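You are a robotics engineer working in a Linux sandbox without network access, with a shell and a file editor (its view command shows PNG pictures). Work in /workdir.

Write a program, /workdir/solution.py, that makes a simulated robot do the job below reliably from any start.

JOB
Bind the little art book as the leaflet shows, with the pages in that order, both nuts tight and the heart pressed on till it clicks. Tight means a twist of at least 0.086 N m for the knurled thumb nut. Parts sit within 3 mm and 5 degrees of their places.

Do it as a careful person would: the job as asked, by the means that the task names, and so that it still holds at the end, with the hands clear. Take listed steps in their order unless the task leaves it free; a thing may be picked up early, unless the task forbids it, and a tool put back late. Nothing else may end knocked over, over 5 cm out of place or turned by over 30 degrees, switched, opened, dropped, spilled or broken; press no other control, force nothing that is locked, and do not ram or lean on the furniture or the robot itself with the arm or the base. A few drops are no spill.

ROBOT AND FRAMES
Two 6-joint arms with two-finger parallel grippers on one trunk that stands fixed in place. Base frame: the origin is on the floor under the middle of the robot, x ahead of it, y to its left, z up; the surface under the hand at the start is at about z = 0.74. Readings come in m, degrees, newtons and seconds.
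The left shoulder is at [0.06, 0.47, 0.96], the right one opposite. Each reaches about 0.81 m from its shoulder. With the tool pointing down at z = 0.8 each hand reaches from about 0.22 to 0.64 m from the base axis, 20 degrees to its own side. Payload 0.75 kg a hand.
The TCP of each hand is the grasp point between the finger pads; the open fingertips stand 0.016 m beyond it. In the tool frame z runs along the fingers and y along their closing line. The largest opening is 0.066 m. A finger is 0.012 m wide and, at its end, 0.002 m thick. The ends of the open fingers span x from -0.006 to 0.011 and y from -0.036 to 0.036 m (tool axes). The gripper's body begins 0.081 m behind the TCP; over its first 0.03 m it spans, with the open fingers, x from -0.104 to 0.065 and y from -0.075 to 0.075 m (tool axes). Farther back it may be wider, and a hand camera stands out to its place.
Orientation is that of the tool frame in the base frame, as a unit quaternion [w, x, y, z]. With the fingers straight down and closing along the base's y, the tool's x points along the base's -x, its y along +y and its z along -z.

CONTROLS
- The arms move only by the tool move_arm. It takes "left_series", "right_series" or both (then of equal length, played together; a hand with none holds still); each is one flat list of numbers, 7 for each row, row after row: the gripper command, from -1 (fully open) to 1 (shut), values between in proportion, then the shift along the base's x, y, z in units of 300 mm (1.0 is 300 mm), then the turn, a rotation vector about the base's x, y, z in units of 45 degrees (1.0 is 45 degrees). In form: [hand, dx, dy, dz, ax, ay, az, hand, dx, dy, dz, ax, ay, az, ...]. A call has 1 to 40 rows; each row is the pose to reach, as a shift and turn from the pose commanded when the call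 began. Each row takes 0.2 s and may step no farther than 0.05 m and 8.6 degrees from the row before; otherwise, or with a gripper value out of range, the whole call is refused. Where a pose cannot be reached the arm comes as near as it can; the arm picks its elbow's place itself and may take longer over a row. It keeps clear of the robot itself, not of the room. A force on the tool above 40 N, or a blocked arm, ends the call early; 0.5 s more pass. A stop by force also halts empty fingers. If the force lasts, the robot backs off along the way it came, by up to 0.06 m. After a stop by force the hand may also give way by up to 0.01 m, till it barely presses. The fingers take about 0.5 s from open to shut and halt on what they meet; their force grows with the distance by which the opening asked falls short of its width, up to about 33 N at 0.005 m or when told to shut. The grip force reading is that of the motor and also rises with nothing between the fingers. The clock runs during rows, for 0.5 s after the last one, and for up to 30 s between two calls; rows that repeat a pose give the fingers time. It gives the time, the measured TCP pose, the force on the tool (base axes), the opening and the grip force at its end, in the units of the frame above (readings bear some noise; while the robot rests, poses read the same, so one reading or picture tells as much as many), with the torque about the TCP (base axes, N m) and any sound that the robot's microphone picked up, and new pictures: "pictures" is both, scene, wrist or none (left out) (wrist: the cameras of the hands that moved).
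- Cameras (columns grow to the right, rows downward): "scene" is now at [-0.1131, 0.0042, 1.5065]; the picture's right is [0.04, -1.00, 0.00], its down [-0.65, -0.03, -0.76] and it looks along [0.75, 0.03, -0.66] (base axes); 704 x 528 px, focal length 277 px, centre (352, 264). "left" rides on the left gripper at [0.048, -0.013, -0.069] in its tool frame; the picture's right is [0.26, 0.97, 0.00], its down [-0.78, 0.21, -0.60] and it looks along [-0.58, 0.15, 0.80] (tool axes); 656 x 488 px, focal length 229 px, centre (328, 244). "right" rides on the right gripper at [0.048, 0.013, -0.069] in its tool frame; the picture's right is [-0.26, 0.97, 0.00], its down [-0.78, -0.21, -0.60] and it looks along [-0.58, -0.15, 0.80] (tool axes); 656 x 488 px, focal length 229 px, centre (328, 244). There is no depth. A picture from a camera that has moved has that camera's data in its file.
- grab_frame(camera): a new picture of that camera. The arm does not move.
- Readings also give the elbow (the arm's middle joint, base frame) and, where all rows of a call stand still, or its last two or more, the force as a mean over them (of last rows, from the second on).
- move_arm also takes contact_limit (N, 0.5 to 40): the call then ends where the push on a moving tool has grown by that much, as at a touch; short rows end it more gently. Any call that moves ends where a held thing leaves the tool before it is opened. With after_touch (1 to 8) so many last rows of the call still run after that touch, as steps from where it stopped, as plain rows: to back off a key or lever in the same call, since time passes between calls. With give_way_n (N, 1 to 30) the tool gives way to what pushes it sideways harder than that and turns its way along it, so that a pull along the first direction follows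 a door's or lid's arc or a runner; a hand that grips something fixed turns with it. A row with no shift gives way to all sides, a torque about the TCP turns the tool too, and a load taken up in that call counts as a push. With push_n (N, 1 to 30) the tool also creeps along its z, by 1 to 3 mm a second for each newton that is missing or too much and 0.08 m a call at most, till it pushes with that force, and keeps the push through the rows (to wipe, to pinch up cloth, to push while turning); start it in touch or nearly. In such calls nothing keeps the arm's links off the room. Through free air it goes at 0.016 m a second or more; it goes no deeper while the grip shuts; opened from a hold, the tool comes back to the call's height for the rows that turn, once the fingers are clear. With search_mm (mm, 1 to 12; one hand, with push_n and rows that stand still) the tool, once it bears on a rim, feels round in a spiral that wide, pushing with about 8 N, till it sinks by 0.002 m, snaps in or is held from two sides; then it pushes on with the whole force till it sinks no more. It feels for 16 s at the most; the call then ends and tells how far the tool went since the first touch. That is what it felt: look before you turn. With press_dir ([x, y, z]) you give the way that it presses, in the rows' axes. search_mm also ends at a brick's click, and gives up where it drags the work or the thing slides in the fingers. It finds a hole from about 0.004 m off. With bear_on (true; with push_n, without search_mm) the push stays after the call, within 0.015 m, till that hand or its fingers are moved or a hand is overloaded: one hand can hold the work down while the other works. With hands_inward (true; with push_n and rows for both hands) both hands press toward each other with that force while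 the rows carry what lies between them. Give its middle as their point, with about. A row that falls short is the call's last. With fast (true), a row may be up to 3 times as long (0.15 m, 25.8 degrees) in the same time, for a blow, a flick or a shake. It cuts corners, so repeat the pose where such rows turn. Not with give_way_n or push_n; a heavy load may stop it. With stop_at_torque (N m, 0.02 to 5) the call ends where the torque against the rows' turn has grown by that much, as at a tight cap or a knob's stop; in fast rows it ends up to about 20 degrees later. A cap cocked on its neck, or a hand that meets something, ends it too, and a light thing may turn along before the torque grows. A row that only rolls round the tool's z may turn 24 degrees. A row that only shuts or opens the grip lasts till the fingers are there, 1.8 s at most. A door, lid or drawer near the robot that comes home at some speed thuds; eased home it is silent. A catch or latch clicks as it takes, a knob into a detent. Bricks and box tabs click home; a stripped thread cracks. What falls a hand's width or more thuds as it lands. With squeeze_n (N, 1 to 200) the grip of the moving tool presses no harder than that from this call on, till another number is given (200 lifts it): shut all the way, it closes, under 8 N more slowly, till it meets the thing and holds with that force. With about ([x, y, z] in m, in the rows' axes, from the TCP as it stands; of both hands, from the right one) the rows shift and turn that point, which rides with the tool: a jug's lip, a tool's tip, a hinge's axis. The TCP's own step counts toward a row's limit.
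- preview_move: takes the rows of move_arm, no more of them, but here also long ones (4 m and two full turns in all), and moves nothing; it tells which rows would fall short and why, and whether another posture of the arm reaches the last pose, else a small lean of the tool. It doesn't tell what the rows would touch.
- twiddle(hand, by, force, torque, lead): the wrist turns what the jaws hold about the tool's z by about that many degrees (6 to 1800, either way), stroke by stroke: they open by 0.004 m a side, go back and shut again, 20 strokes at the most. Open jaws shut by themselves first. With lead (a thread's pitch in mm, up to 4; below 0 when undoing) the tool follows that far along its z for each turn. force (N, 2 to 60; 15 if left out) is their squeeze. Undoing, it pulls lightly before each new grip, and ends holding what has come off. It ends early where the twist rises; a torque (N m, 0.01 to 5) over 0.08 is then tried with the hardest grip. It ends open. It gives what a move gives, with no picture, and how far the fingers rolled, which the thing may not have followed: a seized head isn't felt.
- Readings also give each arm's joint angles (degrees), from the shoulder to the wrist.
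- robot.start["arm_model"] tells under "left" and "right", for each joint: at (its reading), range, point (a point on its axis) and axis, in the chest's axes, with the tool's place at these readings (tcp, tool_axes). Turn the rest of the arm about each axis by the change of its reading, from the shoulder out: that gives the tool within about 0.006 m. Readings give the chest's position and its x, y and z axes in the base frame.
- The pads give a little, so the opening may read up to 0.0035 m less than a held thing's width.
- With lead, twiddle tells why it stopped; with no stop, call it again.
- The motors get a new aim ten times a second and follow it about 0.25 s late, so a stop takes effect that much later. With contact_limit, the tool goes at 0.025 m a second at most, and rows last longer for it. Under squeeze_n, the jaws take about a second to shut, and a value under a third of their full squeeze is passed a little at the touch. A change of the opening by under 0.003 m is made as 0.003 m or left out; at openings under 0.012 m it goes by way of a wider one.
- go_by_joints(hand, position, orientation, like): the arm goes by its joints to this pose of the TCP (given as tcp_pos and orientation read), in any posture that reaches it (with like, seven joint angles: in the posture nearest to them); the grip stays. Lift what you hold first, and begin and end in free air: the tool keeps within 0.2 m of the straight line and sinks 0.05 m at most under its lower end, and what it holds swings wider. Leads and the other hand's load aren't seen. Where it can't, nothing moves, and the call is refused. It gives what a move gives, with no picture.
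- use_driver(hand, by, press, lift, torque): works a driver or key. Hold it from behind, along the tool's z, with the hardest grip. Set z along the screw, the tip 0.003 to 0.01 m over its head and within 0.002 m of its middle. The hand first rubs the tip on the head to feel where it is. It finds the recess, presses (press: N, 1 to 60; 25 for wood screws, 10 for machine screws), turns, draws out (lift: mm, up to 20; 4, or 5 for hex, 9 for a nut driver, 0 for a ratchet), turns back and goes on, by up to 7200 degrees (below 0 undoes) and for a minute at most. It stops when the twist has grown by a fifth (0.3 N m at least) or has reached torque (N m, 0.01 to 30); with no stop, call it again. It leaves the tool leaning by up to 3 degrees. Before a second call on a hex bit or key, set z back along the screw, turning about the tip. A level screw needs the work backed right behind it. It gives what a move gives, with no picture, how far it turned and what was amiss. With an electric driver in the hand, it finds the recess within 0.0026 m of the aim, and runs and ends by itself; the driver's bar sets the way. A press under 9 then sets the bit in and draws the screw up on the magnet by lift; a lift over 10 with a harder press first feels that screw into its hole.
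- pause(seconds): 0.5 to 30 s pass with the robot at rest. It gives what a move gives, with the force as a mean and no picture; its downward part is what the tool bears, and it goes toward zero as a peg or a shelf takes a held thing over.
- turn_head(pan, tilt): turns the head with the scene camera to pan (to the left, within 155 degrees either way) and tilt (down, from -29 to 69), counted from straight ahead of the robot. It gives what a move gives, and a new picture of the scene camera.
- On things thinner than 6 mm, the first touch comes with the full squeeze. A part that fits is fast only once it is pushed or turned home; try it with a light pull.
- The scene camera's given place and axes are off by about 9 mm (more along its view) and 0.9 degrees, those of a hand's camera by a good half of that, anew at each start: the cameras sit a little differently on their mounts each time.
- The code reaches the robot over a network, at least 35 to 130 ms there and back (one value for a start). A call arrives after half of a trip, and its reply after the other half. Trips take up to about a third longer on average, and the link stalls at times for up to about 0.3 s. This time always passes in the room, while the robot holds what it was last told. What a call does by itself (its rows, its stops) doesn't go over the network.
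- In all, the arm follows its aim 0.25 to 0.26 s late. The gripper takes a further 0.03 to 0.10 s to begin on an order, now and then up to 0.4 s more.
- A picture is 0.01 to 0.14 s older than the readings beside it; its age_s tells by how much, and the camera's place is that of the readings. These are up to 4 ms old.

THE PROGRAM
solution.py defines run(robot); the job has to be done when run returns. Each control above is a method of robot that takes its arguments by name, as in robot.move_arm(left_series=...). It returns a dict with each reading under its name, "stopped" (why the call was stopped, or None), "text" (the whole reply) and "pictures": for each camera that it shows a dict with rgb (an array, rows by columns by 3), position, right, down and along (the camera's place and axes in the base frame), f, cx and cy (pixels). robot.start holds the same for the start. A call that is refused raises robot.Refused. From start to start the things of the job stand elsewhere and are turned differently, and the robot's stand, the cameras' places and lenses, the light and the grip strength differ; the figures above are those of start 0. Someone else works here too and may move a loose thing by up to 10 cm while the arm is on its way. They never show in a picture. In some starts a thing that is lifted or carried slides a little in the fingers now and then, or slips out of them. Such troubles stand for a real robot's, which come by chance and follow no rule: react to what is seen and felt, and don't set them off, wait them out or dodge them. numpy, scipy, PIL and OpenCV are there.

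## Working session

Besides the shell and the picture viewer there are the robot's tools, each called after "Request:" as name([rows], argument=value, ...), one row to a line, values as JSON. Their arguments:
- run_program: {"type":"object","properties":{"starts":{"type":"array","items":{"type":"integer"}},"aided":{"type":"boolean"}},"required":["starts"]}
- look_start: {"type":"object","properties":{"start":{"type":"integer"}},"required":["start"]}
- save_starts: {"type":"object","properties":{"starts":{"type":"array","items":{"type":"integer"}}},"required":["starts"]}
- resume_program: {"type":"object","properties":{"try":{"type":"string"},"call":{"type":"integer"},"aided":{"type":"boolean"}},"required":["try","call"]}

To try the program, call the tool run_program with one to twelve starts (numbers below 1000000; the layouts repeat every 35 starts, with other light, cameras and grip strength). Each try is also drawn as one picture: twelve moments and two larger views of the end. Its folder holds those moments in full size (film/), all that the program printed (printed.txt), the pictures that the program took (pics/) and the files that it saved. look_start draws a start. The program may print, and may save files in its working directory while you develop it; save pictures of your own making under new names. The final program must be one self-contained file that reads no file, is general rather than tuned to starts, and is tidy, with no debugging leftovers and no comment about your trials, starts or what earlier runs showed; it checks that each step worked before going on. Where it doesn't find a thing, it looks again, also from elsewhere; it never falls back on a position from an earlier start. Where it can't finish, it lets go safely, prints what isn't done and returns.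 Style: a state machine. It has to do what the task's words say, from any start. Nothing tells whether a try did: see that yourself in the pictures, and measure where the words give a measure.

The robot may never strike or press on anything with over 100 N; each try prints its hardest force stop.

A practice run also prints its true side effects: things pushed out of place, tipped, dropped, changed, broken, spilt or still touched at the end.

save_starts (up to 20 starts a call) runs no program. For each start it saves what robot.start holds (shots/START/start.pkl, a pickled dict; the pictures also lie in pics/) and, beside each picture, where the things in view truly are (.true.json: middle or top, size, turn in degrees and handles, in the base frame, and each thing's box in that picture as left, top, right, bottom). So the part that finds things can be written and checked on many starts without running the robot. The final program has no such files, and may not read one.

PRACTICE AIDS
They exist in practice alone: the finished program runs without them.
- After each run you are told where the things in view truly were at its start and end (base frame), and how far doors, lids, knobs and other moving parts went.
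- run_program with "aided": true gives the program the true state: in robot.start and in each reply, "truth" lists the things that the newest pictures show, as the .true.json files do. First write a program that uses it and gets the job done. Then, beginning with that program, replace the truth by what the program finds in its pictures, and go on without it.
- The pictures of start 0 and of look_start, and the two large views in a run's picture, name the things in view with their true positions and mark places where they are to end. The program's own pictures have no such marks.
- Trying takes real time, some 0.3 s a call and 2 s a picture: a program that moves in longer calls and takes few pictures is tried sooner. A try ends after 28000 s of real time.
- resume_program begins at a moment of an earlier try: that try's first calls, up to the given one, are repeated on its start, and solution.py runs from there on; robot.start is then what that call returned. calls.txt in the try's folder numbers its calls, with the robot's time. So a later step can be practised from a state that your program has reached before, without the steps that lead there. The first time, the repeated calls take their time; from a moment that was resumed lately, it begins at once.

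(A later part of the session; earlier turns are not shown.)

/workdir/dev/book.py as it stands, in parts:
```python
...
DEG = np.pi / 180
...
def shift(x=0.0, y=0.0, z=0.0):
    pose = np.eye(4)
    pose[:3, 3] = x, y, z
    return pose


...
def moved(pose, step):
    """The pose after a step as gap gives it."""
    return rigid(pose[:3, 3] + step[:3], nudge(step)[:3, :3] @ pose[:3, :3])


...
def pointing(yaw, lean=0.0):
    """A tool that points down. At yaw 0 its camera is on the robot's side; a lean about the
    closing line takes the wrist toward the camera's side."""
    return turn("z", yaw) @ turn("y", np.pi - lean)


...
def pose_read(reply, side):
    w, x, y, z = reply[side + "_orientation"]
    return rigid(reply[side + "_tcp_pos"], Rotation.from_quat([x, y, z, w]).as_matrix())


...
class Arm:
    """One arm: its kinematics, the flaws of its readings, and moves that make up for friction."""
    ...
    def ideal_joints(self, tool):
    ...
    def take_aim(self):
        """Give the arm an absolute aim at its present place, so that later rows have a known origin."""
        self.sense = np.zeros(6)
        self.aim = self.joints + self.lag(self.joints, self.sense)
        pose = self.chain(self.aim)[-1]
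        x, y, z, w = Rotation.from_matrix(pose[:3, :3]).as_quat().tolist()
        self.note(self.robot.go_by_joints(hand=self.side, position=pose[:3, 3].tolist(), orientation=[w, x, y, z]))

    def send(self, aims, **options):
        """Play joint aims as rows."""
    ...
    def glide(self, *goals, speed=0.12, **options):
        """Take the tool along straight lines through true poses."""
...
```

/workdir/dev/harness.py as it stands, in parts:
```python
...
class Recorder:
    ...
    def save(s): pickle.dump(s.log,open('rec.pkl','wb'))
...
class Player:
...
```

Request:
run_program(starts=[1,7])

```text
start 1: the program ran to its end; ended at 404 s after 276 calls; force stops 0; side effects: none; picture: runs/008_start1/film.png
truly, at the start (base frame, m): back cover middle [0.516, 0.11, 0.777], turned -170.0 degrees; painted page middle [0.404, 0.288, 0.756], turned -87.0 degrees; spacer strip middle [0.278, -0.21, 0.755], turned -89.0 degrees; painted page middle [0.3, 0.431, 0.756], turned -91.0 degrees; spacer strip middle [0.324, -0.209, 0.755], turned -89.0 degrees; painted page middle [0.412, -0.062, 0.756], turned -87.0 degrees; spacer strip middle [0.37, -0.208, 0.755], turned -89.0 degrees; painted page middle [0.5, 0.436, 0.756], turned -91.0 degrees; spacer strip middle [0.416, -0.207, 0.755], turned -89.0 degrees; painted page middle [0.312, -0.064, 0.756], turned -87.0 degrees; spacer strip middle [0.462, -0.206, 0.755], turned -89.0 degrees; painted page middle [0.304, 0.286, 0.756], turned -91.0 degrees; spacer strip middle [0.508, -0.204, 0.755], turned -89.0 degrees; painted page middle [0.4, 0.433, 0.756], turned -87.0 degrees; spacer strip middle [0.554, -0.203, 0.755], turned -89.0 degrees; front cover middle [0.512, -0.059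, 0.757], turned -89.0 degrees
truly, at the end (base frame, m): back cover middle [0.516, 0.11, 0.777], turned -170.0 degrees; painted page middle [0.404, 0.288, 0.756], turned -87.0 degrees; spacer strip middle [0.278, -0.21, 0.755], turned -89.0 degrees; painted page middle [0.3, 0.431, 0.756], turned -91.0 degrees; spacer strip middle [0.324, -0.209, 0.755], turned -89.0 degrees; painted page middle [0.412, -0.062, 0.756], turned -87.0 degrees; spacer strip middle [0.37, -0.208, 0.755], turned -89.0 degrees; painted page middle [0.5, 0.436, 0.756], turned -91.0 degrees; spacer strip middle [0.416, -0.207, 0.755], turned -89.0 degrees; painted page middle [0.312, -0.064, 0.756], turned -87.0 degrees; spacer strip middle [0.462, -0.206, 0.755], turned -89.0 degrees; painted page middle [0.304, 0.286, 0.756], turned -91.0 degrees; spacer strip middle [0.508, -0.204, 0.755], turned -89.0 degrees; painted page middle [0.4, 0.433, 0.756], turned -87.0 degrees; spacer strip middle [0.554, -0.203, 0.755], turned -89.0 degrees; front cover middle [0.512, -0.059, 0.757], turned -89.0 degrees
left t: 0.8
left_tcp_pos: [0.3248, 0.1388, 1.0072]
left_orientation: [-0.007, 0.002, 1.0, 0.008]
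left_force: [1.0, -1.2, 0.9]
left_ft_torque: [0.02, 0.04, -0.02]
left_grip_width: 0.0659
left_gripper_force: 0.1
left_joint angles: [51.3, 13.9, 0.0, 81.8, 0.1, 85.6, 51.1]
left_elbow: [0.141, 0.369, 1.237]
r
[-0.42  0.08 -1.13] 10 3.8 [ 0.13  0.95 -0.29] [ 0.09 -0.12 -0.44] [-0.71 -0.28  0.34]
[-0.36 -0.2   0.08] 5 0.8 [-0.19  0.07 -0.18] [-0.6  -0.1  -0.62] [-1.18 -0.35 -0.68]
[-1.62  0.27 -0.85] 6 1.0 [ 0.18 -0.25 -0.23] [-0.12  0.23 -0.42] [ 0.41  0.15 -1.24]
[-0.14 -0.07 -1.44] 1 1.0 [-0.13  0.21  0.48] [-0.63  0.94 -0.35] [ 0.03  0.26 -0.86]
[-1.71  1.15 -0.98] 10 1.8 [-0.44  0.31  0.14] [ 1.44  1.14 -1.26] [ 0.66  1.44 -0.26]
[ 0.66 -0.4  -0.12] 10 1.8 [-0.17  0.44 -0.07] [ 0.23  2.05 -1.76] [-0.18  2.27 -1.57]
[ 0.71 -1.65 -1.12] 10 3.3 [-0.04  0.83 -0.3 ] [-0.22  1.63 -1.58] [-0.04  1.65 -0.59]
[-0.74 -0.75  0.9 ] 1 0.8 [0.01 0.09 0.36] [ 0.    1.02 -1.06] [ 0.51  1.02 -0.46]
[-0.72  0.05 -1.16] 10 1.0 [-0.2   0.13 -0.17] [-1.36  1.85 -3.66] [-1.72  1.76 -2.08]
[ 0.63 -0.34  0.34] 10 1.9 [-0.17  0.49  0.14] [-1.14  0.77 -2.35] [-0.21  1.37 -1.65]
[-0.2  -0.11  0.12  0.02 -0.06 -0.48] [-0.02  0.06  0.02  0.38 -0.07 -0.06]
right t: 192.1
left_tcp_pos: [0.3005, 0.4477, 0.9998]
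left_orientation: [-0.002, -0.383, 0.924, -0.003]
left_force: [-0.2, 0.2, -1.7]
left_ft_torque: [-0.05, -0.01, 0.03]
left_grip_width: 0.0659
left_gripper_force: 0.1
left_joint angles: [4.9, -21.1, 0.0, 123.0, 0.5, 78.1, 49.9]
left_elbow: [0.008, 0.4741
[0.43 0.39 1.41] 10 2.3 [-0.54  0.36  0.07] [-0.82 -1.19 -2.25] [-0.6  -0.11 -1.66]
[ 0.76  0.27 -1.03] 7 0.9 [ 0.05  0.23 -0.26] [0.8  0.18 1.68] [-0.92 -1.13 -0.73]
[1.11 0.89 0.6 ] 10 1.5 [-0.1  -0.36 -0.05] [-0.29 -0.44 -1.43] [-0.88 -0.8  -1.58]
[-0.24  0.72 -0.26] 10 3.1 [0.78 0.56 0.67] [ 0.   -0.31 -1.39] [-0.02 -0.83 -1.4 ]
[ 0.82  0.97 -0.68] 10 4.0 [1.   0.2  0.33] [ 0.26 -0.57 -0.84] [ 0.06 -0.57 -1.24]
[-0.6   1.44  1.37] 10 4.7 [0.35 1.19 0.42] [0.76 2.21 0.82] [-1.26 -0.52 -1.98]
[ 0.5   0.2  -1.42] 10 4.0 [ 1.01 -0.34 -0.35] [0.15 0.25 0.13] [-1.54 -0.6  -1.42]
[-2.81  0.55 -0.93] 10 0.9 [ 0.23 -0.03 -0.22] [ 0.74 -1.27 -0.95] [ 0.26 -1.48 -0.66]
[-0.64 -0.56 -1.28] 10 3.0 [0.75 0.21 0.68] [0.87 0.37 0.32] [-1.59 -0.8  -2.03]
[-1.39 -0.9  -3.25] 10 8.1 [ 2.03 -0.52  0.19] [-1.4  -0.71 -1.88] [-1.17  0.73 -0.25]
[-0.03 -0.08 -0.06 -0.13 -0.05 -0.2 ] [-0.21  0.12 -0.05  0.16 -0.03  0.04]

start 7: the program ran to its end; ended at 431 s after 281 calls; force stops 0; side effects: none; picture: runs/008_start7/film.png
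truly, at the start (base frame, m): back cover middle [0.375, 0.269, 0.777], turned -82.0 degrees; painted page middle [0.388, 0.425, 0.756], turned -90.0 degrees; spacer strip middle [0.237, -0.066, 0.755], turned -92.0 degrees; painted page middle [0.292, 0.572, 0.756], turned -94.0 degrees; spacer strip middle [0.283, -0.068, 0.755], turned -92.0 degrees; painted page middle [0.379, 0.075, 0.756], turned -90.0 degrees; spacer strip middle [0.329, -0.069, 0.755], turned -92.0 degrees; painted page middle [0.492, 0.567, 0.756], turned -94.0 degrees; spacer strip middle [0.375, -0.07, 0.755], turned -92.0 degrees; painted page middle [0.279, 0.078, 0.756], turned -90.0 degrees; spacer strip middle [0.421, -0.071, 0.755], turned -92.0 degrees; painted page middle [0.288, 0.428, 0.756], turned -94.0 degrees; spacer strip middle [0.467, -0.072, 0.755], turned -92.0 degrees; painted page middle [0.392, 0.57, 0.756], turned -90.0 degrees; spacer strip middle [0.513, -0.074, 0.755], turned -92.0 degrees; front cover middle [0.479, 0.072, 0.757], turned -92.0 degrees
truly, at the end (base frame, m): back cover middle [0.375, 0.269, 0.777], turned -82.0 degrees; painted page middle [0.388, 0.425, 0.756], turned -90.0 degrees; spacer strip middle [0.237, -0.066, 0.755], turned -92.0 degrees; painted page middle [0.292, 0.572, 0.756], turned -94.0 degrees; spacer strip middle [0.283, -0.068, 0.755], turned -92.0 degrees; painted page middle [0.379, 0.075, 0.756], turned -90.0 degrees; spacer strip middle [0.329, -0.069, 0.755], turned -92.0 degrees; painted page middle [0.492, 0.567, 0.756], turned -94.0 degrees; spacer strip middle [0.375, -0.07, 0.755], turned -92.0 degrees; painted page middle [0.279, 0.078, 0.756], turned -90.0 degrees; spacer strip middle [0.421, -0.071, 0.755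], turned -92.0 degrees; painted page middle [0.288, 0.428, 0.756], turned -94.0 degrees; spacer strip middle [0.467, -0.072, 0.755], turned -92.0 degrees; painted page middle [0.392, 0.57, 0.756], turned -90.0 degrees; spacer strip middle [0.513, -0.074, 0.755], turned -92.0 degrees; front cover middle [0.479, 0.072, 0.757], turned -92.0 degrees
left t: 0.8
left_tcp_pos: [0.3764, 0.3625, 1.0211]
left_orientation: [-0.008, 0.001, 1.0, 0.003]
left_force: [0.3, 0.0, -1.6]
left_ft_torque: [-0.03, -0.06, -0.01]
left_grip_width: 0.066
left_gripper_force: 0.2
left_joint angles: [18.8, -3.6, 0.0, 101.7, 0.0, 82.9, 18.7]
left_elbow: [0.0979, 0.457, 1.262
[-0.9  -0.92 -0.13] 7 0.9 [ 0.09 -0.1  -0.15] [-0.62 -0.04 -1.52] [-0.24 -0.94 -1.22]
[-0.6   0.52  0.07] 3 0.9 [-0.07  0.02  0.16] [ 2.04 -1.34  0.61] [ 1.28 -1.   -0.42]
[-0.8  -1.27  1.18] 10 6.1 [ 1.54 -1.12  0.72] [-1.3   0.33 -1.42] [-1.71  1.17 -3.15]
[ 1.65 -0.03  1.21] 10 3.9 [-0.97  0.56 -0.28] [-0.46  0.76 -2.26] [ 0.01  0.63 -1.33]
[-1.07 -0.82  0.18] 10 2.3 [0.34 0.01 0.54] [ 1.11  0.5  -0.03] [0.41 0.1  0.47]
[ 1.08 -1.04  0.71] 10 1.7 [-0.26  0.43  0.24] [-0.97  1.94 -2.05] [-1.85  2.15 -1.56]
[-0.72 -0.24 -0.92] 6 0.8 [0.14 0.21 0.04] [1.41 1.03 0.02] [ 0.38  0.53 -0.98]
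[-1.28 -0.83  0.18] 10 10.5 [-2.62  2.24 -0.67] [-1.25  1.82 -1.56] [-0.23  0.44 -0.98]
[-0.47  0.24 -0.16] 10 3.0 [ 0.61  0.74 -0.18] [-0.67  1.66 -1.79] [-0.15  0.74 -1.28]
[-1.8   0.71 -0.78] 10 5.9 [-1.48  0.27  0.45] [-1.39  0.32 -1.19] [-1.4  -0.05  0.47]
[-0.16 -0.04 -0.2  -0.22 -0.11 -0.02] [-0.06  0.17 -0.12  0.27  0.09  0.06]
right t: 215.7
left_tcp_pos: [0.3006, 0.4493, 1.0005]
left_orientation: [-0.001, -0.385, 0.923, -0.004]
left_force: [1.2, 0.6, -2.0]
left_ft_torque: [0.0, -0.01, 0.0]
left_grip_width: 0.066
left_gripper_force: 0.0
left_joint angles: [4.5, -21.2, 0.0, 122.9, 0.5, 78.2, 49.7]
left_elbow: [0.0072, 0.474, 1.2
[ 0.11 -1.27 -0.53] 10 1.3 [ 0.07 -0.11  0.21] [-1.63  0.13 -2.43] [-1.59  0.63 -0.53]
[-0.14  1.64  1.32] 10 4.5 [-0.73  1.13 -0.36] [-2.55  0.69 -2.99] [-2.63  0.69  0.51]
[-1.9   1.41 -0.09] 10 3.9 [0.98 0.5  0.2 ] [-0.34  0.25 -0.76] [-1.05 -1.14 -0.13]
[-1.67  0.58 -2.28] 7 0.9 [-0.05 -0.23 -0.  ] [-1.43 -1.87 -1.34] [-2.17 -2.02 -2.08]
[-0.39 -0.27 -1.63] 10 7.6 [1.91 0.16 0.2 ] [0.65 0.9  0.62] [-1.29 -0.17 -0.53]
[-1.86  0.49 -1.98] 10 3.8 [0.94 0.52 0.73] [-0.09 -0.19 -0.08] [-0.64 -1.76 -1.34]
[-0.82  1.8   0.68] 10 1.9 [-0.35 -0.48  0.62] [0.34 0.33 0.41] [-0.66 -0.6  -1.32]
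[ 0.21  1.15 -1.73] 7 1.0 [0.15 0.17 0.48] [-1.34 -1.2  -1.38] [-2.09 -1.06 -1.35]
[-0.39 -0.98 -0.99] 10 6.4 [ 0.86 -1.59  0.9 ] [ 0.81 -0.3  -0.63] [-1.39 -1.98 -1.19]
[-3.62 -0.25 -2.11] 5 0.8 [ 0.16 -0.18  0.25] [0.63 0.58 0.7 ] [ 0.33 -0.42 -1.31]
[ 0.07 -0.11 -0.2  -0.18 -0.04 -0.09] [ 0.1   0.09 -0.07  0.11  0.31  0.44]
```

```bash
cd /workdir && cat > dev/jlog.py <<'E'
import sys; sys.path.insert(0,'/workdir/dev')
from book import *
from harness import Player
np.set_printoptions(suppress=True,linewidth=220,precision=2,formatter={'float':lambda x:'%6.2f'%x})
def trace(d,side):
    P=Player(d); a=Arm(P,side); out=[]; cmd=None
    for i,(n,kw,r) in enumerate(P.log):
        if side+'_tcp_pos' not in r: continue
        q=a.ideal_joints(pose_read(r,side)); rows=0
        if n=='go_by_joints' and kw['hand']==side:
            cmd=pose_read({side+'_tcp_pos':kw['position'],side+'_orientation':kw['orientation']},side); rows=-1
        elif n=='move_arm' and side+'_series' in kw:
            R=np.array(kw[side+'_series']).reshape(-1,7); rows=len(R); cmd=moved(cmd,np.r_[R[-1,1:4]*.3,R[-1,4:]*45*DEG])
        if cmd is not None: out.append((i,rows,r['t'],a.ideal_joints(cmd)/DEG,q/DEG,np.delete(r[side+'_joint angles'],2),r))
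    return out
if __name__=='__main__':
    o=trace(sys.argv[1],sys.argv[2])
    for p,c in list(zip(o,o[1:]))[int(sys.argv[3]):int(sys.argv[4])]:
        print('%3d %2d %4.1f'%(c[0],c[1],c[2]-p[2]),'da',c[3]-p[3],'dq',c[4]-p[4],'e',c[3]-c[4])
E
python3 dev/jlog.py runs/008_start7 left 18 66
```

```text
 20  3  1.2 da [ -0.43   2.40   0.15   1.48  -0.70  -2.35] dq [ -0.14   1.19   0.29   0.91  -0.35  -1.46] e [ -0.16  -0.17  -0.45   0.34   0.10  -0.15]
 21  7  2.1 da [ -0.00   6.46   1.36   7.83  -5.90  -9.25] dq [ -0.16   6.46   1.02   7.68  -5.49  -9.18] e [ -0.00  -0.17  -0.11   0.48  -0.31  -0.22]
 22  4  1.5 da [  0.26  -8.68  -2.24  -8.98   6.80  11.26] dq [  0.25  -7.62  -1.55  -9.21   6.52  11.34] e [  0.01  -1.23  -0.81   0.71  -0.03  -0.31]
 23 16  3.9 da [  8.76   2.90  -7.92  -5.58   1.60  14.33] dq [  8.68   2.20  -8.09  -5.18   1.83  13.92] e [  0.09  -0.53  -0.65   0.31  -0.27   0.11]
 24  8  2.2 da [  2.74   9.04  -9.55  -1.28  -0.35   3.33] dq [  2.54   8.99  -9.83  -1.14  -0.66   3.62] e [  0.30  -0.48  -0.37   0.16   0.04  -0.18]
 25  2  1.1 da [  0.19  -1.19  -0.00  -0.00  -0.08  -0.06] dq [  0.13   0.05   0.03   0.43  -0.11  -0.38] e [  0.35  -1.72  -0.40  -0.27   0.08   0.15]
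 26  2  1.0 da [  0.04  -0.19  -0.00   0.10   0.00   0.33] dq [  0.42  -0.39   0.15  -0.36  -0.30   0.40] e [ -0.02  -1.52  -0.55   0.19   0.38   0.08]
 27  2  1.1 da [ -0.42   1.14   0.03   0.00   0.00  -0.21] dq [ -0.21   0.06   0.07   0.50   0.26  -0.38] e [ -0.23  -0.43  -0.59  -0.31   0.12   0.24]
 28  2  1.0 da [ -0.17   0.05   0.00  -0.27  -0.28  -0.06] dq [ -0.08   0.11   0.01  -0.60  -0.45   0.08] e [ -0.32  -0.49  -0.61   0.01   0.29   0.10]
 29  2  1.1 da [ -0.08   0.06  -0.50  -0.00   0.34   0.24] dq [ -0.05   0.03  -0.12  -0.33   0.51   0.39] e [ -0.35  -0.46  -0.98   0.34   0.12  -0.06]
 30  2  1.0 da [  0.00   0.00  -0.14  -0.10  -0.00   0.16] dq [ -0.03  -0.01  -0.30   0.07   0.26  -0.15] e [ -0.31  -0.44  -0.83   0.17  -0.13   0.26]
 31  2  1.1 da [  0.00   0.09   0.00   0.16  -0.00  -0.16] dq [ -0.07   0.02  -0.02   0.20   0.04  -0.13] e [ -0.24  -0.37  -0.81   0.13  -0.18   0.22]
 32  2  1.0 da [  0.00   0.11  -0.00   0.18   0.04   0.05] dq [ -0.01   0.07  -0.09   0.03  -0.11   0.12] e [ -0.24  -0.33  -0.71   0.29  -0.02   0.15]
 33  2  1.1 da [  0.00   0.07   0.00   0.08   0.30   0.03] dq [ -0.01  -0.02   0.06   0.24  -0.14  -0.05] e [ -0.23  -0.24  -0.78   0.13   0.41   0.23]
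 34  2  1.0 da [  0.00   0.07   0.00   0.05   0.35  -0.00] dq [  0.04   0.06   0.04  -0.35   0.75   0.59] e [ -0.27  -0.24  -0.82   0.53   0.00  -0.36]
 35  3  1.3 da [  0.42   0.83   0.69   0.51  -1.50  -0.90] dq [ -0.05   0.90  -0.04   0.61  -1.24  -0.63] e [  0.21  -0.30  -0.09   0.43  -0.25  -0.62]
 36  7  2.0 da [  0.00   5.19   1.24   5.00  -5.49  -6.06] dq [  0.02   5.01   1.14   4.82  -5.42  -6.05] e [  0.19  -0.12   0.01   0.61  -0.33  -0.64]
 37  3  1.3 da [ -0.00  -7.39  -1.72  -5.41   6.30   6.71] dq [  0.08  -5.76  -1.20  -5.21   6.26   6.57] e [  0.10  -1.75  -0.51   0.42  -0.29  -0.49]
 38 20  4.7 da [ -5.52  -3.99   4.11   0.62   3.42  -5.18] dq [ -5.72  -5.56   4.62   0.72   3.36  -5.89] e [  0.31  -0.18  -1.02   0.32  -0.23   0.21]
 39  8  2.2 da [  2.95   8.97 -10.34  -1.66   0.05   4.45] dq [  3.20   9.16 -10.88  -1.76   0.07   4.98] e [  0.05  -0.38  -0.48   0.43  -0.25  -0.32]
 40  2  1.1 da [  0.00  -1.35   0.00  -0.30  -0.32  -0.02] dq [ -0.01  -0.06  -0.05  -0.35  -0.58   0.05] e [  0.06  -1.66  -0.43   0.48  -0.00  -0.39]
 41  2  1.1 da [  0.00  -0.16   0.23   0.09   0.00  -0.28] dq [  0.01  -0.11   0.01   0.13   0.15  -0.19] e [  0.05  -1.71  -0.22   0.44  -0.15  -0.48]
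 42  2  1.0 da [ -0.00  -0.03   0.15   0.00  -0.07  -0.00] dq [ -0.03  -0.01  -0.02   0.33   0.15  -0.38] e [  0.07  -1.73  -0.05   0.11  -0.37  -0.10]
 43  2  1.1 da [ -0.00   0.00   0.14   0.08  -0.16   0.35] dq [  0.03  -0.12   0.33   0.16  -0.36   0.06] e [  0.04  -1.61  -0.23   0.04  -0.18   0.19]
 44  2  1.0 da [  0.00   0.00   0.05  -0.32  -0.15   0.13] dq [ -0.05  -0.04   0.07  -0.60   0.13   0.22] e [  0.09  -1.57  -0.25   0.31  -0.45   0.11]
 45  2  1.1 da [  0.00   1.26  -0.00   0.34  -0.28  -0.44] dq [  0.08   0.07  -0.03   0.41  -0.53   0.01] e [  0.01  -0.38  -0.23   0.24  -0.20  -0.35]
 46  2  1.0 da [  0.00   0.00   0.00  -0.16   0.33  -0.03] dq [ -0.04  -0.01   0.10   0.34  -0.09  -0.56] e [  0.06  -0.37  -0.33  -0.26   0.22   0.18]
 47  2  1.0 da [  0.00   0.11  -0.76  -0.66   0.71   0.64] dq [  0.05   0.18  -0.11  -0.83   0.75   0.51] e [  0.00  -0.44  -0.98  -0.09   0.18   0.30]
 48  2  1.1 da [ -0.00  -0.00  -0.44  -0.16   0.19   0.53] dq [ -0.03   0.08  -0.60  -0.18   0.59   0.46] e [  0.03  -0.52  -0.82  -0.07  -0.21   0.38]
 49  2  1.0 da [  0.00   0.00   0.00   0.00  -0.13   0.14] dq [ -0.01   0.03  -0.08   0.01  -0.33   0.01] e [  0.04  -0.55  -0.74  -0.08  -0.01   0.51]
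 50  4  1.5 da [ -0.41   0.74   1.20   1.69  -1.28  -1.84] dq [ -0.01   0.41   0.86   1.21  -1.55  -0.95] e [ -0.36  -0.21  -0.40   0.40   0.25  -0.39]
 51  7  2.0 da [ -0.00   4.97   1.21   3.99  -5.15  -5.09] dq [ -0.01   5.07   1.03   3.87  -4.92  -4.80] e [ -0.34  -0.31  -0.21   0.53   0.02  -0.68]
 52  4  1.5 da [  0.00  -6.88  -1.98  -4.95   6.15   6.18] dq [ -0.02  -5.53  -1.19  -4.48   5.89   5.57] e [ -0.32  -1.67  -1.00   0.05   0.28  -0.07]
 53 22  5.0 da [  6.63  -1.36  -0.31  -3.25   0.16   8.96] dq [  6.07  -2.95  -0.04  -3.29   0.48   8.68] e [  0.24  -0.07  -1.27   0.10  -0.04   0.21]
 54  8  2.2 da [  1.80   9.71 -12.11  -1.48   2.05   3.43] dq [  1.85  10.05 -13.05  -1.84   2.07   4.18] e [  0.20  -0.40  -0.34   0.46  -0.07  -0.54]
 55  2  1.1 da [  0.10   0.00  -0.00   0.16  -0.00  -0.57] dq [  0.10   0.34  -0.11   0.42   0.09  -0.67] e [  0.19  -0.74  -0.23   0.21  -0.16  -0.45]
 56  2  1.1 da [  0.00  -1.32   0.16  -0.44  -0.16   0.76] dq [  0.08  -0.04  -0.04  -0.19   0.06   0.05] e [  0.11  -2.02  -0.02  -0.04  -0.39   0.26]
 57  2  1.0 da [  0.00  -0.35   0.20  -0.34  -0.27   0.26] dq [  0.07  -0.53   0.21  -0.72  -0.51   0.80] e [  0.05  -1.83  -0.04   0.33  -0.14  -0.29]
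 58  2  1.0 da [  0.00  -0.00   0.37   0.22  -0.31  -0.64] dq [  0.01  -0.04   0.28   0.16  -0.19  -0.41] e [  0.04  -1.79   0.05   0.39  -0.26  -0.52]
 59  2  1.1 da [  0.00   1.16   0.00   0.12  -0.01  -0.15] dq [  0.01   0.04   0.24   0.25   0.03  -0.44] e [  0.03  -0.67  -0.19   0.25  -0.30  -0.24]
 60  2  1.0 da [  0.00   0.06  -0.92  -0.22   0.00   0.55] dq [ -0.00  -0.01   0.04  -0.08  -0.54   0.20] e [  0.04  -0.60  -1.15   0.12   0.24   0.11]
 61  2  1.1 da [  0.00   0.18  -0.58  -0.25   0.67   0.34] dq [  0.00   0.02  -0.68  -0.18   0.98   0.30] e [  0.03  -0.43  -1.05   0.04  -0.08   0.16]
 62  2  1.0 da [ -0.00   0.20   0.00  -0.13   0.05   0.12] dq [  0.01   0.10  -0.10  -0.03   0.11   0.04] e [  0.02  -0.33  -0.95  -0.06  -0.13   0.23]
 63  2  1.1 da [  0.00   0.14  -0.00  -0.20   0.07   0.18] dq [ -0.03   0.12   0.11  -0.19  -0.19  -0.22] e [  0.05  -0.32  -1.06  -0.07   0.13   0.63]
 64  2  1.0 da [  0.00   0.00  -0.04   0.44   0.19   0.26] dq [  0.03   0.10  -0.17   0.04   0.39   0.91] e [  0.02  -0.42  -0.93   0.33  -0.08  -0.03]
 65  3  1.2 da [ -0.42   0.63   1.38   1.09  -1.28  -2.00] dq [ -0.06   0.64   0.61   1.15  -1.24  -1.60] e [ -0.34  -0.42  -0.16   0.27  -0.11  -0.43]
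 66  7  2.1 da [  0.00   4.38   1.27   2.73  -5.12  -3.66] dq [ -0.10   4.46   1.18   2.81  -5.10  -3.76] e [ -0.24  -0.51  -0.08   0.18  -0.13  -0.33]
 67  4  1.4 da [  0.00  -6.51  -2.38  -3.60   6.08   4.55] dq [ -0.11  -4.69  -2.03  -3.69   6.39   4.24] e [ -0.14  -2.33  -0.42   0.27  -0.43  -0.03]
```

```bash
cd /workdir && cut -c1-130 runs/007_start1/printed.txt; grep -i -v "^left_\|^right_" <<< "$(python3 -c "
import pickle
L=pickle.load(open('runs/008_start7/rec.pkl','rb'))
for i in (25,26,27): print(L[i][2]['text']); print(L[i][1])")" | cut -c1-400
```

```text
pause  7.0 [-0.6 -0.2 -1.6] [45.2, 23.5, 0.0, 99.9, 20.7, 43.7, 121.8] [0.5, -0.7, 0.8]
pause  8.5 [-0.7  0.  -1.7] [45.1, 23.5, 0.0, 100.0, 20.7, 43.7, 121.8] [1.2, -1.0, -0.2]
pause  10.1 [-0.7  0.1 -1.8] [45.1, 23.5, 0.0, 100.0, 20.7, 43.7, 121.8] [2.0, -1.3, 0.7]
pause  11.6 [-0.8  0.3 -2. ] [45.1, 23.5, 0.0, 100.0, 20.7, 43.7, 121.8] [0.2, -1.2, 0.0]
pause  13.2 [-0.8  0.4 -2.1] [45.1, 23.5, 0.0, 100.0, 20.8, 43.8, 121.8] [1.1, -1.2, 0.9]
pause  14.7 [-0.8  0.5 -2.2] [45.1, 23.5, 0.0, 100.1, 20.8, 43.8, 121.8] [0.8, -1.4, 0.4]
pause  16.3 [-0.9  0.7 -2.3] [45.1, 23.5, 0.0, 100.1, 20.8, 43.8, 121.8] [0.8, -0.2, -0.1]
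pause  17.9 [-0.9  0.8 -2.3] [45.1, 23.5, 0.0, 100.1, 20.8, 43.8, 121.8] [0.7, 0.0, 0.7]
null1  18.6 [-0.9  0.8 -2.4] [45.1, 23.5, 0.0, 100.1, 20.8, 43.8, 121.8] [-0.2, -0.1, -0.5]
null1  19.4 [-0.9  0.8 -2.4] [45.1, 23.5, 0.0, 100.1, 20.8, 43.8, 121.7] [-0.7, -0.3, 0.2]
null1  20.1 [-0.9  0.7 -2.3] [45.1, 23.5, 0.0, 100.1, 20.8, 43.8, 121.7] [0.3, -0.9, 0.3]
null1  20.9 [-0.9  0.7 -2.3] [45.1, 23.5, 0.0, 100.1, 20.8, 43.8, 121.7] [-0.9, -0.5, -0.5]
null1  21.7 [-0.9  0.8 -2.4] [45.1, 23.5, 0.0, 100.1, 20.8, 43.8, 121.7] [0.7, -1.0, -0.1]
null1  22.4 [-0.9  0.8 -2.4] [45.1, 23.5, 0.0, 100.1, 20.8, 43.8, 121.7] [-0.6, -0.4, -0.4]
null1  23.2 [-0.9  0.8 -2.4] [45.1, 23.5, 0.0, 100.1, 20.8, 43.8, 121.7] [0.7, -0.7, 0.8]
null1  24.0 [-0.9  0.9 -2.4] [45.1, 23.5, 0.0, 100.1, 20.8, 43.8, 121.7] [-0.2, -0.1, -0.3]
null1  24.7 [-0.9  0.9 -2.4] [45.1, 23.5, 0.0, 100.1, 20.8, 43.8, 121.7] [0.2, -0.4, -0.6]
null1  25.5 [-0.9  0.9 -2.4] [45.0, 23.5, 0.0, 100.1, 20.8, 43.8, 121.7] [0.3, -0.1, 0.0]
null1  26.3 [-0.9  1.  -2.5] [45.0, 23.5, 0.0, 100.1, 20.8, 43.8, 121.7] [-0.6, -1.6, 0.3]
null1  27.0 [-0.9  1.  -2.5] [45.0, 23.5, 0.0, 100.2, 20.8, 43.8, 121.7] [0.3, -0.9, 0.5]
null9  29.4 [-0.8  1.1 -2.5] [45.0, 23.5, 0.0, 100.2, 20.8, 43.8, 121.7] [0.4, -0.1, 0.3]
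null9  31.8 [-0.8  1.2 -2.5] [45.0, 23.5, 0.0, 100.2, 20.8, 43.8, 121.7] [-0.1, -1.1, 0.7]
null9  34.1 [-0.8  1.2 -2.6] [45.0, 23.5, 0.0, 100.2, 20.8, 43.8, 121.7] [0.3, -1.1, 0.2]
null9  36.5 [-1.   1.3 -2.6] [45.0, 23.5, 0.0, 100.2, 20.8, 43.8, 121.7] [-0.1, -0.1, 0.4]
null9  38.9 [-1.   1.3 -2.6] [45.0, 23.5, 0.0, 100.2, 20.8, 43.8, 121.7] [-0.7, 0.1, 0.3]
null9  41.2 [-0.9  1.4 -2.6] [45.0, 23.5, 0.0, 100.2, 20.8, 43.8, 121.7] [-1.2, -0.3, -0.1]
null9  43.6 [-0.9  1.4 -2.6] [45.0, 23.5, 0.0, 100.2, 20.8, 43.8, 121.7] [0.3, -1.1, -0.7]
null9  46.0 [-0.9  1.5 -2.6] [45.0, 23.5, 0.0, 100.2, 20.8, 43.8, 121.7] [0.0, 0.2, -0.2]
tiny   46.7 [-0.9  1.5 -2.6] [45.0, 23.5, 0.0, 100.2, 20.8, 43.8, 121.7] [0.4, -0.4, 0.2]
tiny   47.5 [-0.9  1.5 -2.6] [45.0, 23.5, 0.0, 100.2, 20.8, 43.8, 121.7] [-0.4, -0.4, -0.3]
tiny   48.3 [-0.9  1.5 -2.6] [45.0, 23.5, 0.0, 100.2, 20.8, 43.8, 121.7] [-0.5, -0.1, -0.5]
tiny   49.0 [-0.9  1.5 -2.6] [45.0, 23.5, 0.0, 100.2, 20.8, 43.8, 121.7] [-0.3, -1.4, -0.1]
tiny   49.8 [-0.9  1.5 -2.6] [45.0, 23.5, 0.0, 100.2, 20.8, 43.8, 121.7] [-0.9, 0.2, -0.4]
tiny   50.6 [-0.9  1.5 -2.6] [45.0, 23.5, 0.0, 100.2, 20.8, 43.8, 121.7] [-0.4, 0.5, -0.3]
tiny   51.3 [-0.8  1.5 -2.6] [45.0, 23.5, 0.0, 100.2, 20.8, 43.8, 121.7] [-0.5, -0.2, 0.0]
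tiny   52.1 [-0.8  1.5 -2.6] [45.0, 23.5, 0.0, 100.2, 20.8, 43.8, 121.6] [1.3, -0.2, 0.3]
tiny   52.9 [-0.8  1.5 -2.6] [45.0, 23.5, 0.0, 100.2, 20.8, 43.8, 121.6] [1.0, 0.7, -0.5]
tiny   53.6 [-0.8  1.5 -2.6] [45.0, 23.5, 0.0, 100.2, 20.8, 43.8, 121.6] [-0.5, -0.3, -0.6]
tiny   54.4 [-0.8  1.6 -2.6] [45.0, 23.5, 0.0, 100.2, 20.8, 43.8, 121.6] [-0.5, 0.9, -0.2]
tiny   55.2 [-0.8  1.6 -2.6] [45.0, 23.5, 0.0, 100.2, 20.8, 43.8, 121.6] [-0.4, 0.1, 0.5]
dn1    55.9 [-0.6  1.4 -2.6] [45.0, 23.5, 0.0, 100.2, 20.8, 43.7, 121.6] [1.2, -1.1, -0.6]
dn1    56.7 [ 0.   1.3 -2.4] [45.0, 23.5, 0.0, 100.2, 20.9, 43.5, 121.5] [0.4, -0.5, 0.4]
dn1    57.5 [ 0.3  0.9 -2.3] [45.0, 23.5, 0.0, 100.2, 21.0, 43.4, 121.3] [0.9, -0.7, 1.0]
dn1    58.2 [ 0.4  0.8 -2.7] [44.9, 23.5, 0.0, 100.3, 21.1, 43.2, 121.2] [0.5, -1.0, 1.0]
dn1    59.0 [ 0.3  0.9 -3.2] [44.9, 23.5, 0.0, 100.4, 21.2, 43.1, 121.1] [0.5, -0.4, 1.4]
dn1    59.8 [ 0.2  0.7 -3.4] [44.9, 23.5, 0.0, 100.5, 21.3, 42.8, 121.0] [0.8, -0.8, 1.5]
dn1    60.5 [ 0.2  0.7 -3.5] [44.9, 23.5, 0.0, 100.5, 21.3, 42.8, 120.9] [0.4, 0.2, 1.6]
dn1    61.3 [ 0.3  0.8 -4.8] [44.9, 23.7, 0.0, 100.6, 21.4, 42.6, 120.8] [0.3, -0.4, 0.9]
dn1    62.1 [ 0.5  1.  -6.6] [44.9, 23.9, 0.0, 100.6, 21.4, 42.5, 120.8] [-0.2, 0.2, 1.1]
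dn1    62.8 [ 0.4  0.9 -7. ] [44.9, 23.9, 0.0, 100.7, 21.5, 42.3, 120.7] [0.5, -0.6, 2.3]
dn1    63.6 [ 0.7  0.7 -7.6] [44.9, 24.0, 0.0, 100.7, 21.6, 42.1, 120.6] [-0.1, -1.1, 1.7]
dn1    64.4 [ 0.6  0.5 -8.8] [44.9, 24.1, 0.0, 100.8, 21.6, 42.0, 120.5] [-0.9, -0.5, 1.3]
dn1c   65.1 [ 0.9  0.5 -9.2] [44.9, 24.1, 0.0, 100.8, 21.7, 41.9, 120.4] [0.3, -0.8, 1.1]
dn1c   65.9 [ 0.7  1.  -9.8] [44.9, 24.2, 0.0, 100.9, 21.7, 41.7, 120.4] [0.3, -1.3, 1.1]
dn1c   66.7 [  1.    0.6 -11.4] [44.9, 24.4, 0.0, 100.9, 21.8, 41.5, 120.4] [-0.6, 0.4, 0.9]
dn1c   67.4 [  0.9   0.6 -11.8] [44.9, 24.4, 0.0, 101.0, 21.8, 41.4, 120.3] [0.8, -1.4, 0.8]
dn1c   68.2 [  0.8   0.9 -13.3] [44.9, 24.5, 0.0, 101.1, 21.9, 41.2, 120.1] [-0.2, -1.1, 1.1]
dn1c   69.0 [  0.6   1.  -14.4] [44.9, 24.7, 0.0, 101.1, 21.9, 41.2, 120.1] [-0.7, -0.6, 1.1]
dn1c   69.7 [  1.    0.7 -16.1] [44.9, 24.9, 0.0, 101.1, 22.0, 40.9, 120.0] [0.5, -0.1, 0.6]
dn1c   70.5 [  0.7   0.9 -17. ] [44.9, 25.0, 0.0, 101.2, 22.1, 40.8, 120.0] [0.4, -1.2, 1.8]
other  71.2 [  0.6   1.  -17.2] [44.9, 25.0, 0.0, 101.2, 22.1, 40.8, 120.0] [0.3, -0.8, 1.7]
other  72.0 [  0.5   1.  -17.3] [44.9, 25.0, 0.0, 101.2, 22.1, 40.8, 120.0] [0.6, 0.2, 0.9]
other  72.8 [  0.4   1.1 -17.5] [44.9, 25.0, 0.0, 101.2, 22.1, 40.8, 120.0] [0.6, -0.5, 1.7]
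other  73.5 [  0.5   1.2 -17.7] [44.9, 25.0, 0.0, 101.2, 22.1, 40.8, 120.0] [-0.2, -0.4, 1.2]
other  74.3 [  0.4   1.3 -17.9] [44.9, 25.0, 0.0, 101.2, 22.1, 40.8, 120.0] [-0.8, 0.9, 0.4]
other  75.1 [  0.3   1.3 -18. ] [44.9, 25.0, 0.0, 101.3, 22.1, 40.8, 119.9] [-0.1, -0.8, 0.9]
t: 44.9
left joints allow a turn about the tool's z of: [290.0, -60.0]
chest position: [0.0, -0.0, 0.9601]
chest axes: [[1.0, 0.0, 0.0], [0.0, 1.0, 0.0], [0.0, 0.0, 1.0]]
head pan, tilt: [23.8, 58.3]
{'left_series': [-1.0, 0.0013878221476755956, -0.008327703208584152, 0.03297547190157476, -0.01955447308471872, -0.020564022294679022, -0.004764175276500812, -1.0, 0.0013878221476755956, -0.008327703208584152, 0.03297547190157476, -0.01955447308471872, -0.020564022294679022, -0.004764175276500812]}
t: 45.9
left joints allow a turn about the tool's z of: [290.0, -60.0]
chest position: [0.0, -0.0, 0.9601]
chest axes: [[1.0, 0.0, 0.0], [0.0, 1.0, 0.0], [0.0, 0.0, 1.0]]
head pan, tilt: [23.8, 58.3]
{'left_series': [-1.0, -0.0005770387706436713, -0.002057486045661759, 0.005533860303427174, -0.004449772876091859, 0.0016862799935675617, 0.006954537499118657, -1.0, -0.0005770387706436713, -0.002057486045661759, 0.005533860303427174, -0.004449772876091859, 0.0016862799935675617, 0.006954537499118657]}
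t: 47.0
left joints allow a turn about the tool's z of: [290.0, -60.0]
chest position: [0.0, -0.0, 0.9601]
chest axes: [[1.0, 0.0, 0.0], [0.0, 1.0, 0.0], [0.0, 0.0, 1.0]]
head pan, tilt: [23.8, 58.3]
{'left_series': [-1.0, 0.004431576952799351, 0.012079898973217698, -0.03207832739051231, 0.018612340675683302, 0.016245614903868305, 0.00518146451487147, -1.0, 0.004431576952799351, 0.012079898973217698, -0.03207832739051231, 0.018612340675683302, 0.016245614903868305, 0.00518146451487147]}
```

```bash
cd /workdir && cat > solution.py <<'E'
import sys; sys.path.insert(0,'/workdir/dev')
from book import *
from harness import Recorder
def run(robot):
    robot=Recorder(robot)
    try:
        a=Arm(robot,'left'); a.take_aim(); s=a.sign
        a.glide(shift(0.33,s*.2,1.0)@pointing(s*90*DEG,0))
        a.glide(shift(0.36,.1,0.86)@pointing(s*90*DEG,-25*DEG)); a.take_aim()
        for j,amp in((1,0.6),(1,0.15),(5,0.3),(4,0.6),(0,0.6)):
          for n in(1,2,4,8,16,32):
            for k in range(6):
                d=np.zeros(6); d[j]=amp*DEG*(1 if k%2==0 else -1)
                a.send([a.aim+d*(i+1)/n for i in range(n)])
    finally: robot.save()
E
```

```text
(no output)
```

Request:
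run_program(starts=[7])

```text
start 7: the program ran to its end; ended at 504 s after 184 calls; force stops 0; side effects: none; picture: runs/009_start7/film.png
truly, at the start (base frame, m): back cover middle [0.375, 0.269, 0.777], turned -82.0 degrees; painted page middle [0.388, 0.425, 0.756], turned -90.0 degrees; spacer strip middle [0.237, -0.066, 0.755], turned -92.0 degrees; painted page middle [0.292, 0.572, 0.756], turned -94.0 degrees; spacer strip middle [0.283, -0.068, 0.755], turned -92.0 degrees; painted page middle [0.379, 0.075, 0.756], turned -90.0 degrees; spacer strip middle [0.329, -0.069, 0.755], turned -92.0 degrees; painted page middle [0.492, 0.567, 0.756], turned -94.0 degrees; spacer strip middle [0.375, -0.07, 0.755], turned -92.0 degrees; painted page middle [0.279, 0.078, 0.756], turned -90.0 degrees; spacer strip middle [0.421, -0.071, 0.755], turned -92.0 degrees; painted page middle [0.288, 0.428, 0.756], turned -94.0 degrees; spacer strip middle [0.467, -0.072, 0.755], turned -92.0 degrees; painted page middle [0.392, 0.57, 0.756], turned -90.0 degrees; spacer strip middle [0.513, -0.074, 0.755], turned -92.0 degrees; front cover middle [0.479, 0.072, 0.757], turned -92.0 degrees
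truly, at the end (base frame, m): back cover middle [0.375, 0.269, 0.777], turned -82.0 degrees; painted page middle [0.388, 0.425, 0.756], turned -90.0 degrees; spacer strip middle [0.237, -0.066, 0.755], turned -92.0 degrees; painted page middle [0.292, 0.572, 0.756], turned -94.0 degrees; spacer strip middle [0.283, -0.068, 0.755], turned -92.0 degrees; painted page middle [0.379, 0.075, 0.756], turned -90.0 degrees; spacer strip middle [0.329, -0.069, 0.755], turned -92.0 degrees; painted page middle [0.492, 0.567, 0.756], turned -94.0 degrees; spacer strip middle [0.375, -0.07, 0.755], turned -92.0 degrees; painted page middle [0.279, 0.078, 0.756], turned -90.0 degrees; spacer strip middle [0.421, -0.071, 0.755], turned -92.0 degrees; painted page middle [0.288, 0.428, 0.756], turned -94.0 degrees; spacer strip middle [0.467, -0.072, 0.755], turned -92.0 degrees; painted page middle [0.392, 0.57, 0.756], turned -90.0 degrees; spacer strip middle [0.513, -0.074, 0.755], turned -92.0 degrees; front cover middle [0.479, 0.072, 0.757], turned -92.0 degrees
```

```bash
cd /workdir && python3 - <<'E'
import sys; sys.path.insert(0,'dev')
from jlog import *
o=trace('runs/009_start7','left')[3:]
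D=np.array([c[4]-p[4] for p,c in zip(o,o[1:])]).reshape(5,6,6,6)
for a,nm in zip(D,('J2 .6','J2 .15','J6 .3','J5 .6','J1 .6')):
    for b,n in zip(a,(1,2,4,8,16,32)):
        sg=np.array([1,-1]*3)[:,None]; print(nm,'%2d'%n,'mean',(b*sg).mean(0),'sd',(b*sg).std(0))
E
```

```text
J2 .6  1 mean [ -0.02  -0.01   0.05   0.20  -0.06  -0.13] sd [  0.05   0.04   0.09   0.22   0.25   0.26]
J2 .6  2 mean [  0.02   0.00  -0.02   0.04  -0.04  -0.14] sd [  0.02   0.03   0.07   0.15   0.24   0.10]
J2 .6  4 mean [ -0.02   0.02  -0.07   0.09   0.10  -0.12] sd [  0.03   0.02   0.03   0.20   0.17   0.26]
J2 .6  8 mean [  0.05   0.01  -0.01  -0.10  -0.19   0.07] sd [  0.02   0.03   0.05   0.16   0.17   0.15]
J2 .6 16 mean [  0.03  -0.04   0.02   0.08  -0.45   0.05] sd [  0.03   0.03   0.07   0.17   0.33   0.23]
J2 .6 32 mean [  0.02  -0.03   0.06   0.09  -0.67  -0.00] sd [  0.02   0.04   0.14   0.17   0.14   0.08]
J2 .15  1 mean [  0.01  -0.01   0.00  -0.02  -0.03   0.04] sd [  0.03   0.01   0.02   0.15   0.04   0.16]
J2 .15  2 mean [  0.03   0.01  -0.01  -0.06  -0.13   0.08] sd [  0.02   0.02   0.03   0.09   0.12   0.08]
J2 .15  4 mean [ -0.01  -0.02   0.05   0.08  -0.12  -0.05] sd [  0.03   0.03   0.06   0.11   0.14   0.09]
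J2 .15  8 mean [  0.00   0.01  -0.04  -0.03   0.04   0.05] sd [  0.03   0.04   0.06   0.07   0.14   0.10]
J2 .15 16 mean [  0.02   0.00  -0.02  -0.05  -0.09   0.04] sd [  0.02   0.03   0.04   0.06   0.10   0.05]
J2 .15 32 mean [ -0.04   0.03  -0.03   0.06  -0.07  -0.10] sd [  0.01   0.01   0.04   0.06   0.09   0.07]
J6 .3  1 mean [ -0.00   0.00  -0.01   0.00  -0.05   0.00] sd [  0.01   0.01   0.01   0.01   0.13   0.01]
J6 .3  2 mean [  0.00   0.00   0.00  -0.02  -0.01   0.00] sd [  0.01   0.00   0.01   0.06   0.01   0.02]
J6 .3  4 mean [ -0.00   0.01  -0.02  -0.01   0.05   0.03] sd [  0.04   0.03   0.05   0.09   0.13   0.19]
J6 .3  8 mean [ -0.01   0.02  -0.03   0.01   0.04  -0.02] sd [  0.02   0.02   0.04   0.03   0.08   0.06]
J6 .3 16 mean [  0.00  -0.02   0.05   0.11  -0.08  -0.07] sd [  0.03   0.05   0.10   0.23   0.16   0.20]
J6 .3 32 mean [  0.01   0.02  -0.04  -0.05  -0.02   0.10] sd [  0.02   0.02   0.07   0.10   0.10   0.12]
J5 .6  1 mean [  0.01  -0.01   0.03  -0.07   0.03   0.07] sd [  0.02   0.03   0.06   0.18   0.23   0.13]
J5 .6  2 mean [  0.01  -0.01  -0.01  -0.12   0.29   0.05] sd [  0.04   0.02   0.05   0.23   0.18   0.24]
J5 .6  4 mean [  0.01  -0.03   0.03   0.01   0.24  -0.08] sd [  0.06   0.05   0.07   0.14   0.17   0.20]
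J5 .6  8 mean [ -0.01   0.00  -0.00  -0.02   0.04  -0.01] sd [  0.04   0.02   0.03   0.21   0.04   0.16]
J5 .6 16 mean [  0.02  -0.02   0.07   0.16   0.22  -0.00] sd [  0.02   0.03   0.04   0.21   0.34   0.12]
J5 .6 32 mean [ -0.00   0.01  -0.01  -0.00  -0.10  -0.04] sd [  0.03   0.04   0.09   0.12   0.16   0.09]
J1 .6  1 mean [  0.05  -0.02   0.04   0.07  -0.16  -0.04] sd [  0.07   0.03   0.06   0.14   0.15   0.08]
J1 .6  2 mean [  0.08  -0.00  -0.01  -0.09   0.09   0.14] sd [  0.08   0.03   0.06   0.09   0.35   0.09]
J1 .6  4 mean [  0.04  -0.02   0.05   0.01  -0.14  -0.03] sd [  0.09   0.02   0.04   0.37   0.14   0.26]
J1 .6  8 mean [  0.06   0.01  -0.09  -0.01   0.21   0.27] sd [  0.06   0.04   0.07   0.18   0.16   0.16]
J1 .6 16 mean [  0.02   0.01  -0.02  -0.15   0.08  -0.12] sd [  0.06   0.03   0.05   0.22   0.17   0.19]
J1 .6 32 mean [  0.08  -0.01  -0.00  -0.01   0.07   0.06] sd [  0.07   0.03   0.04   0.19   0.15   0.14]
```

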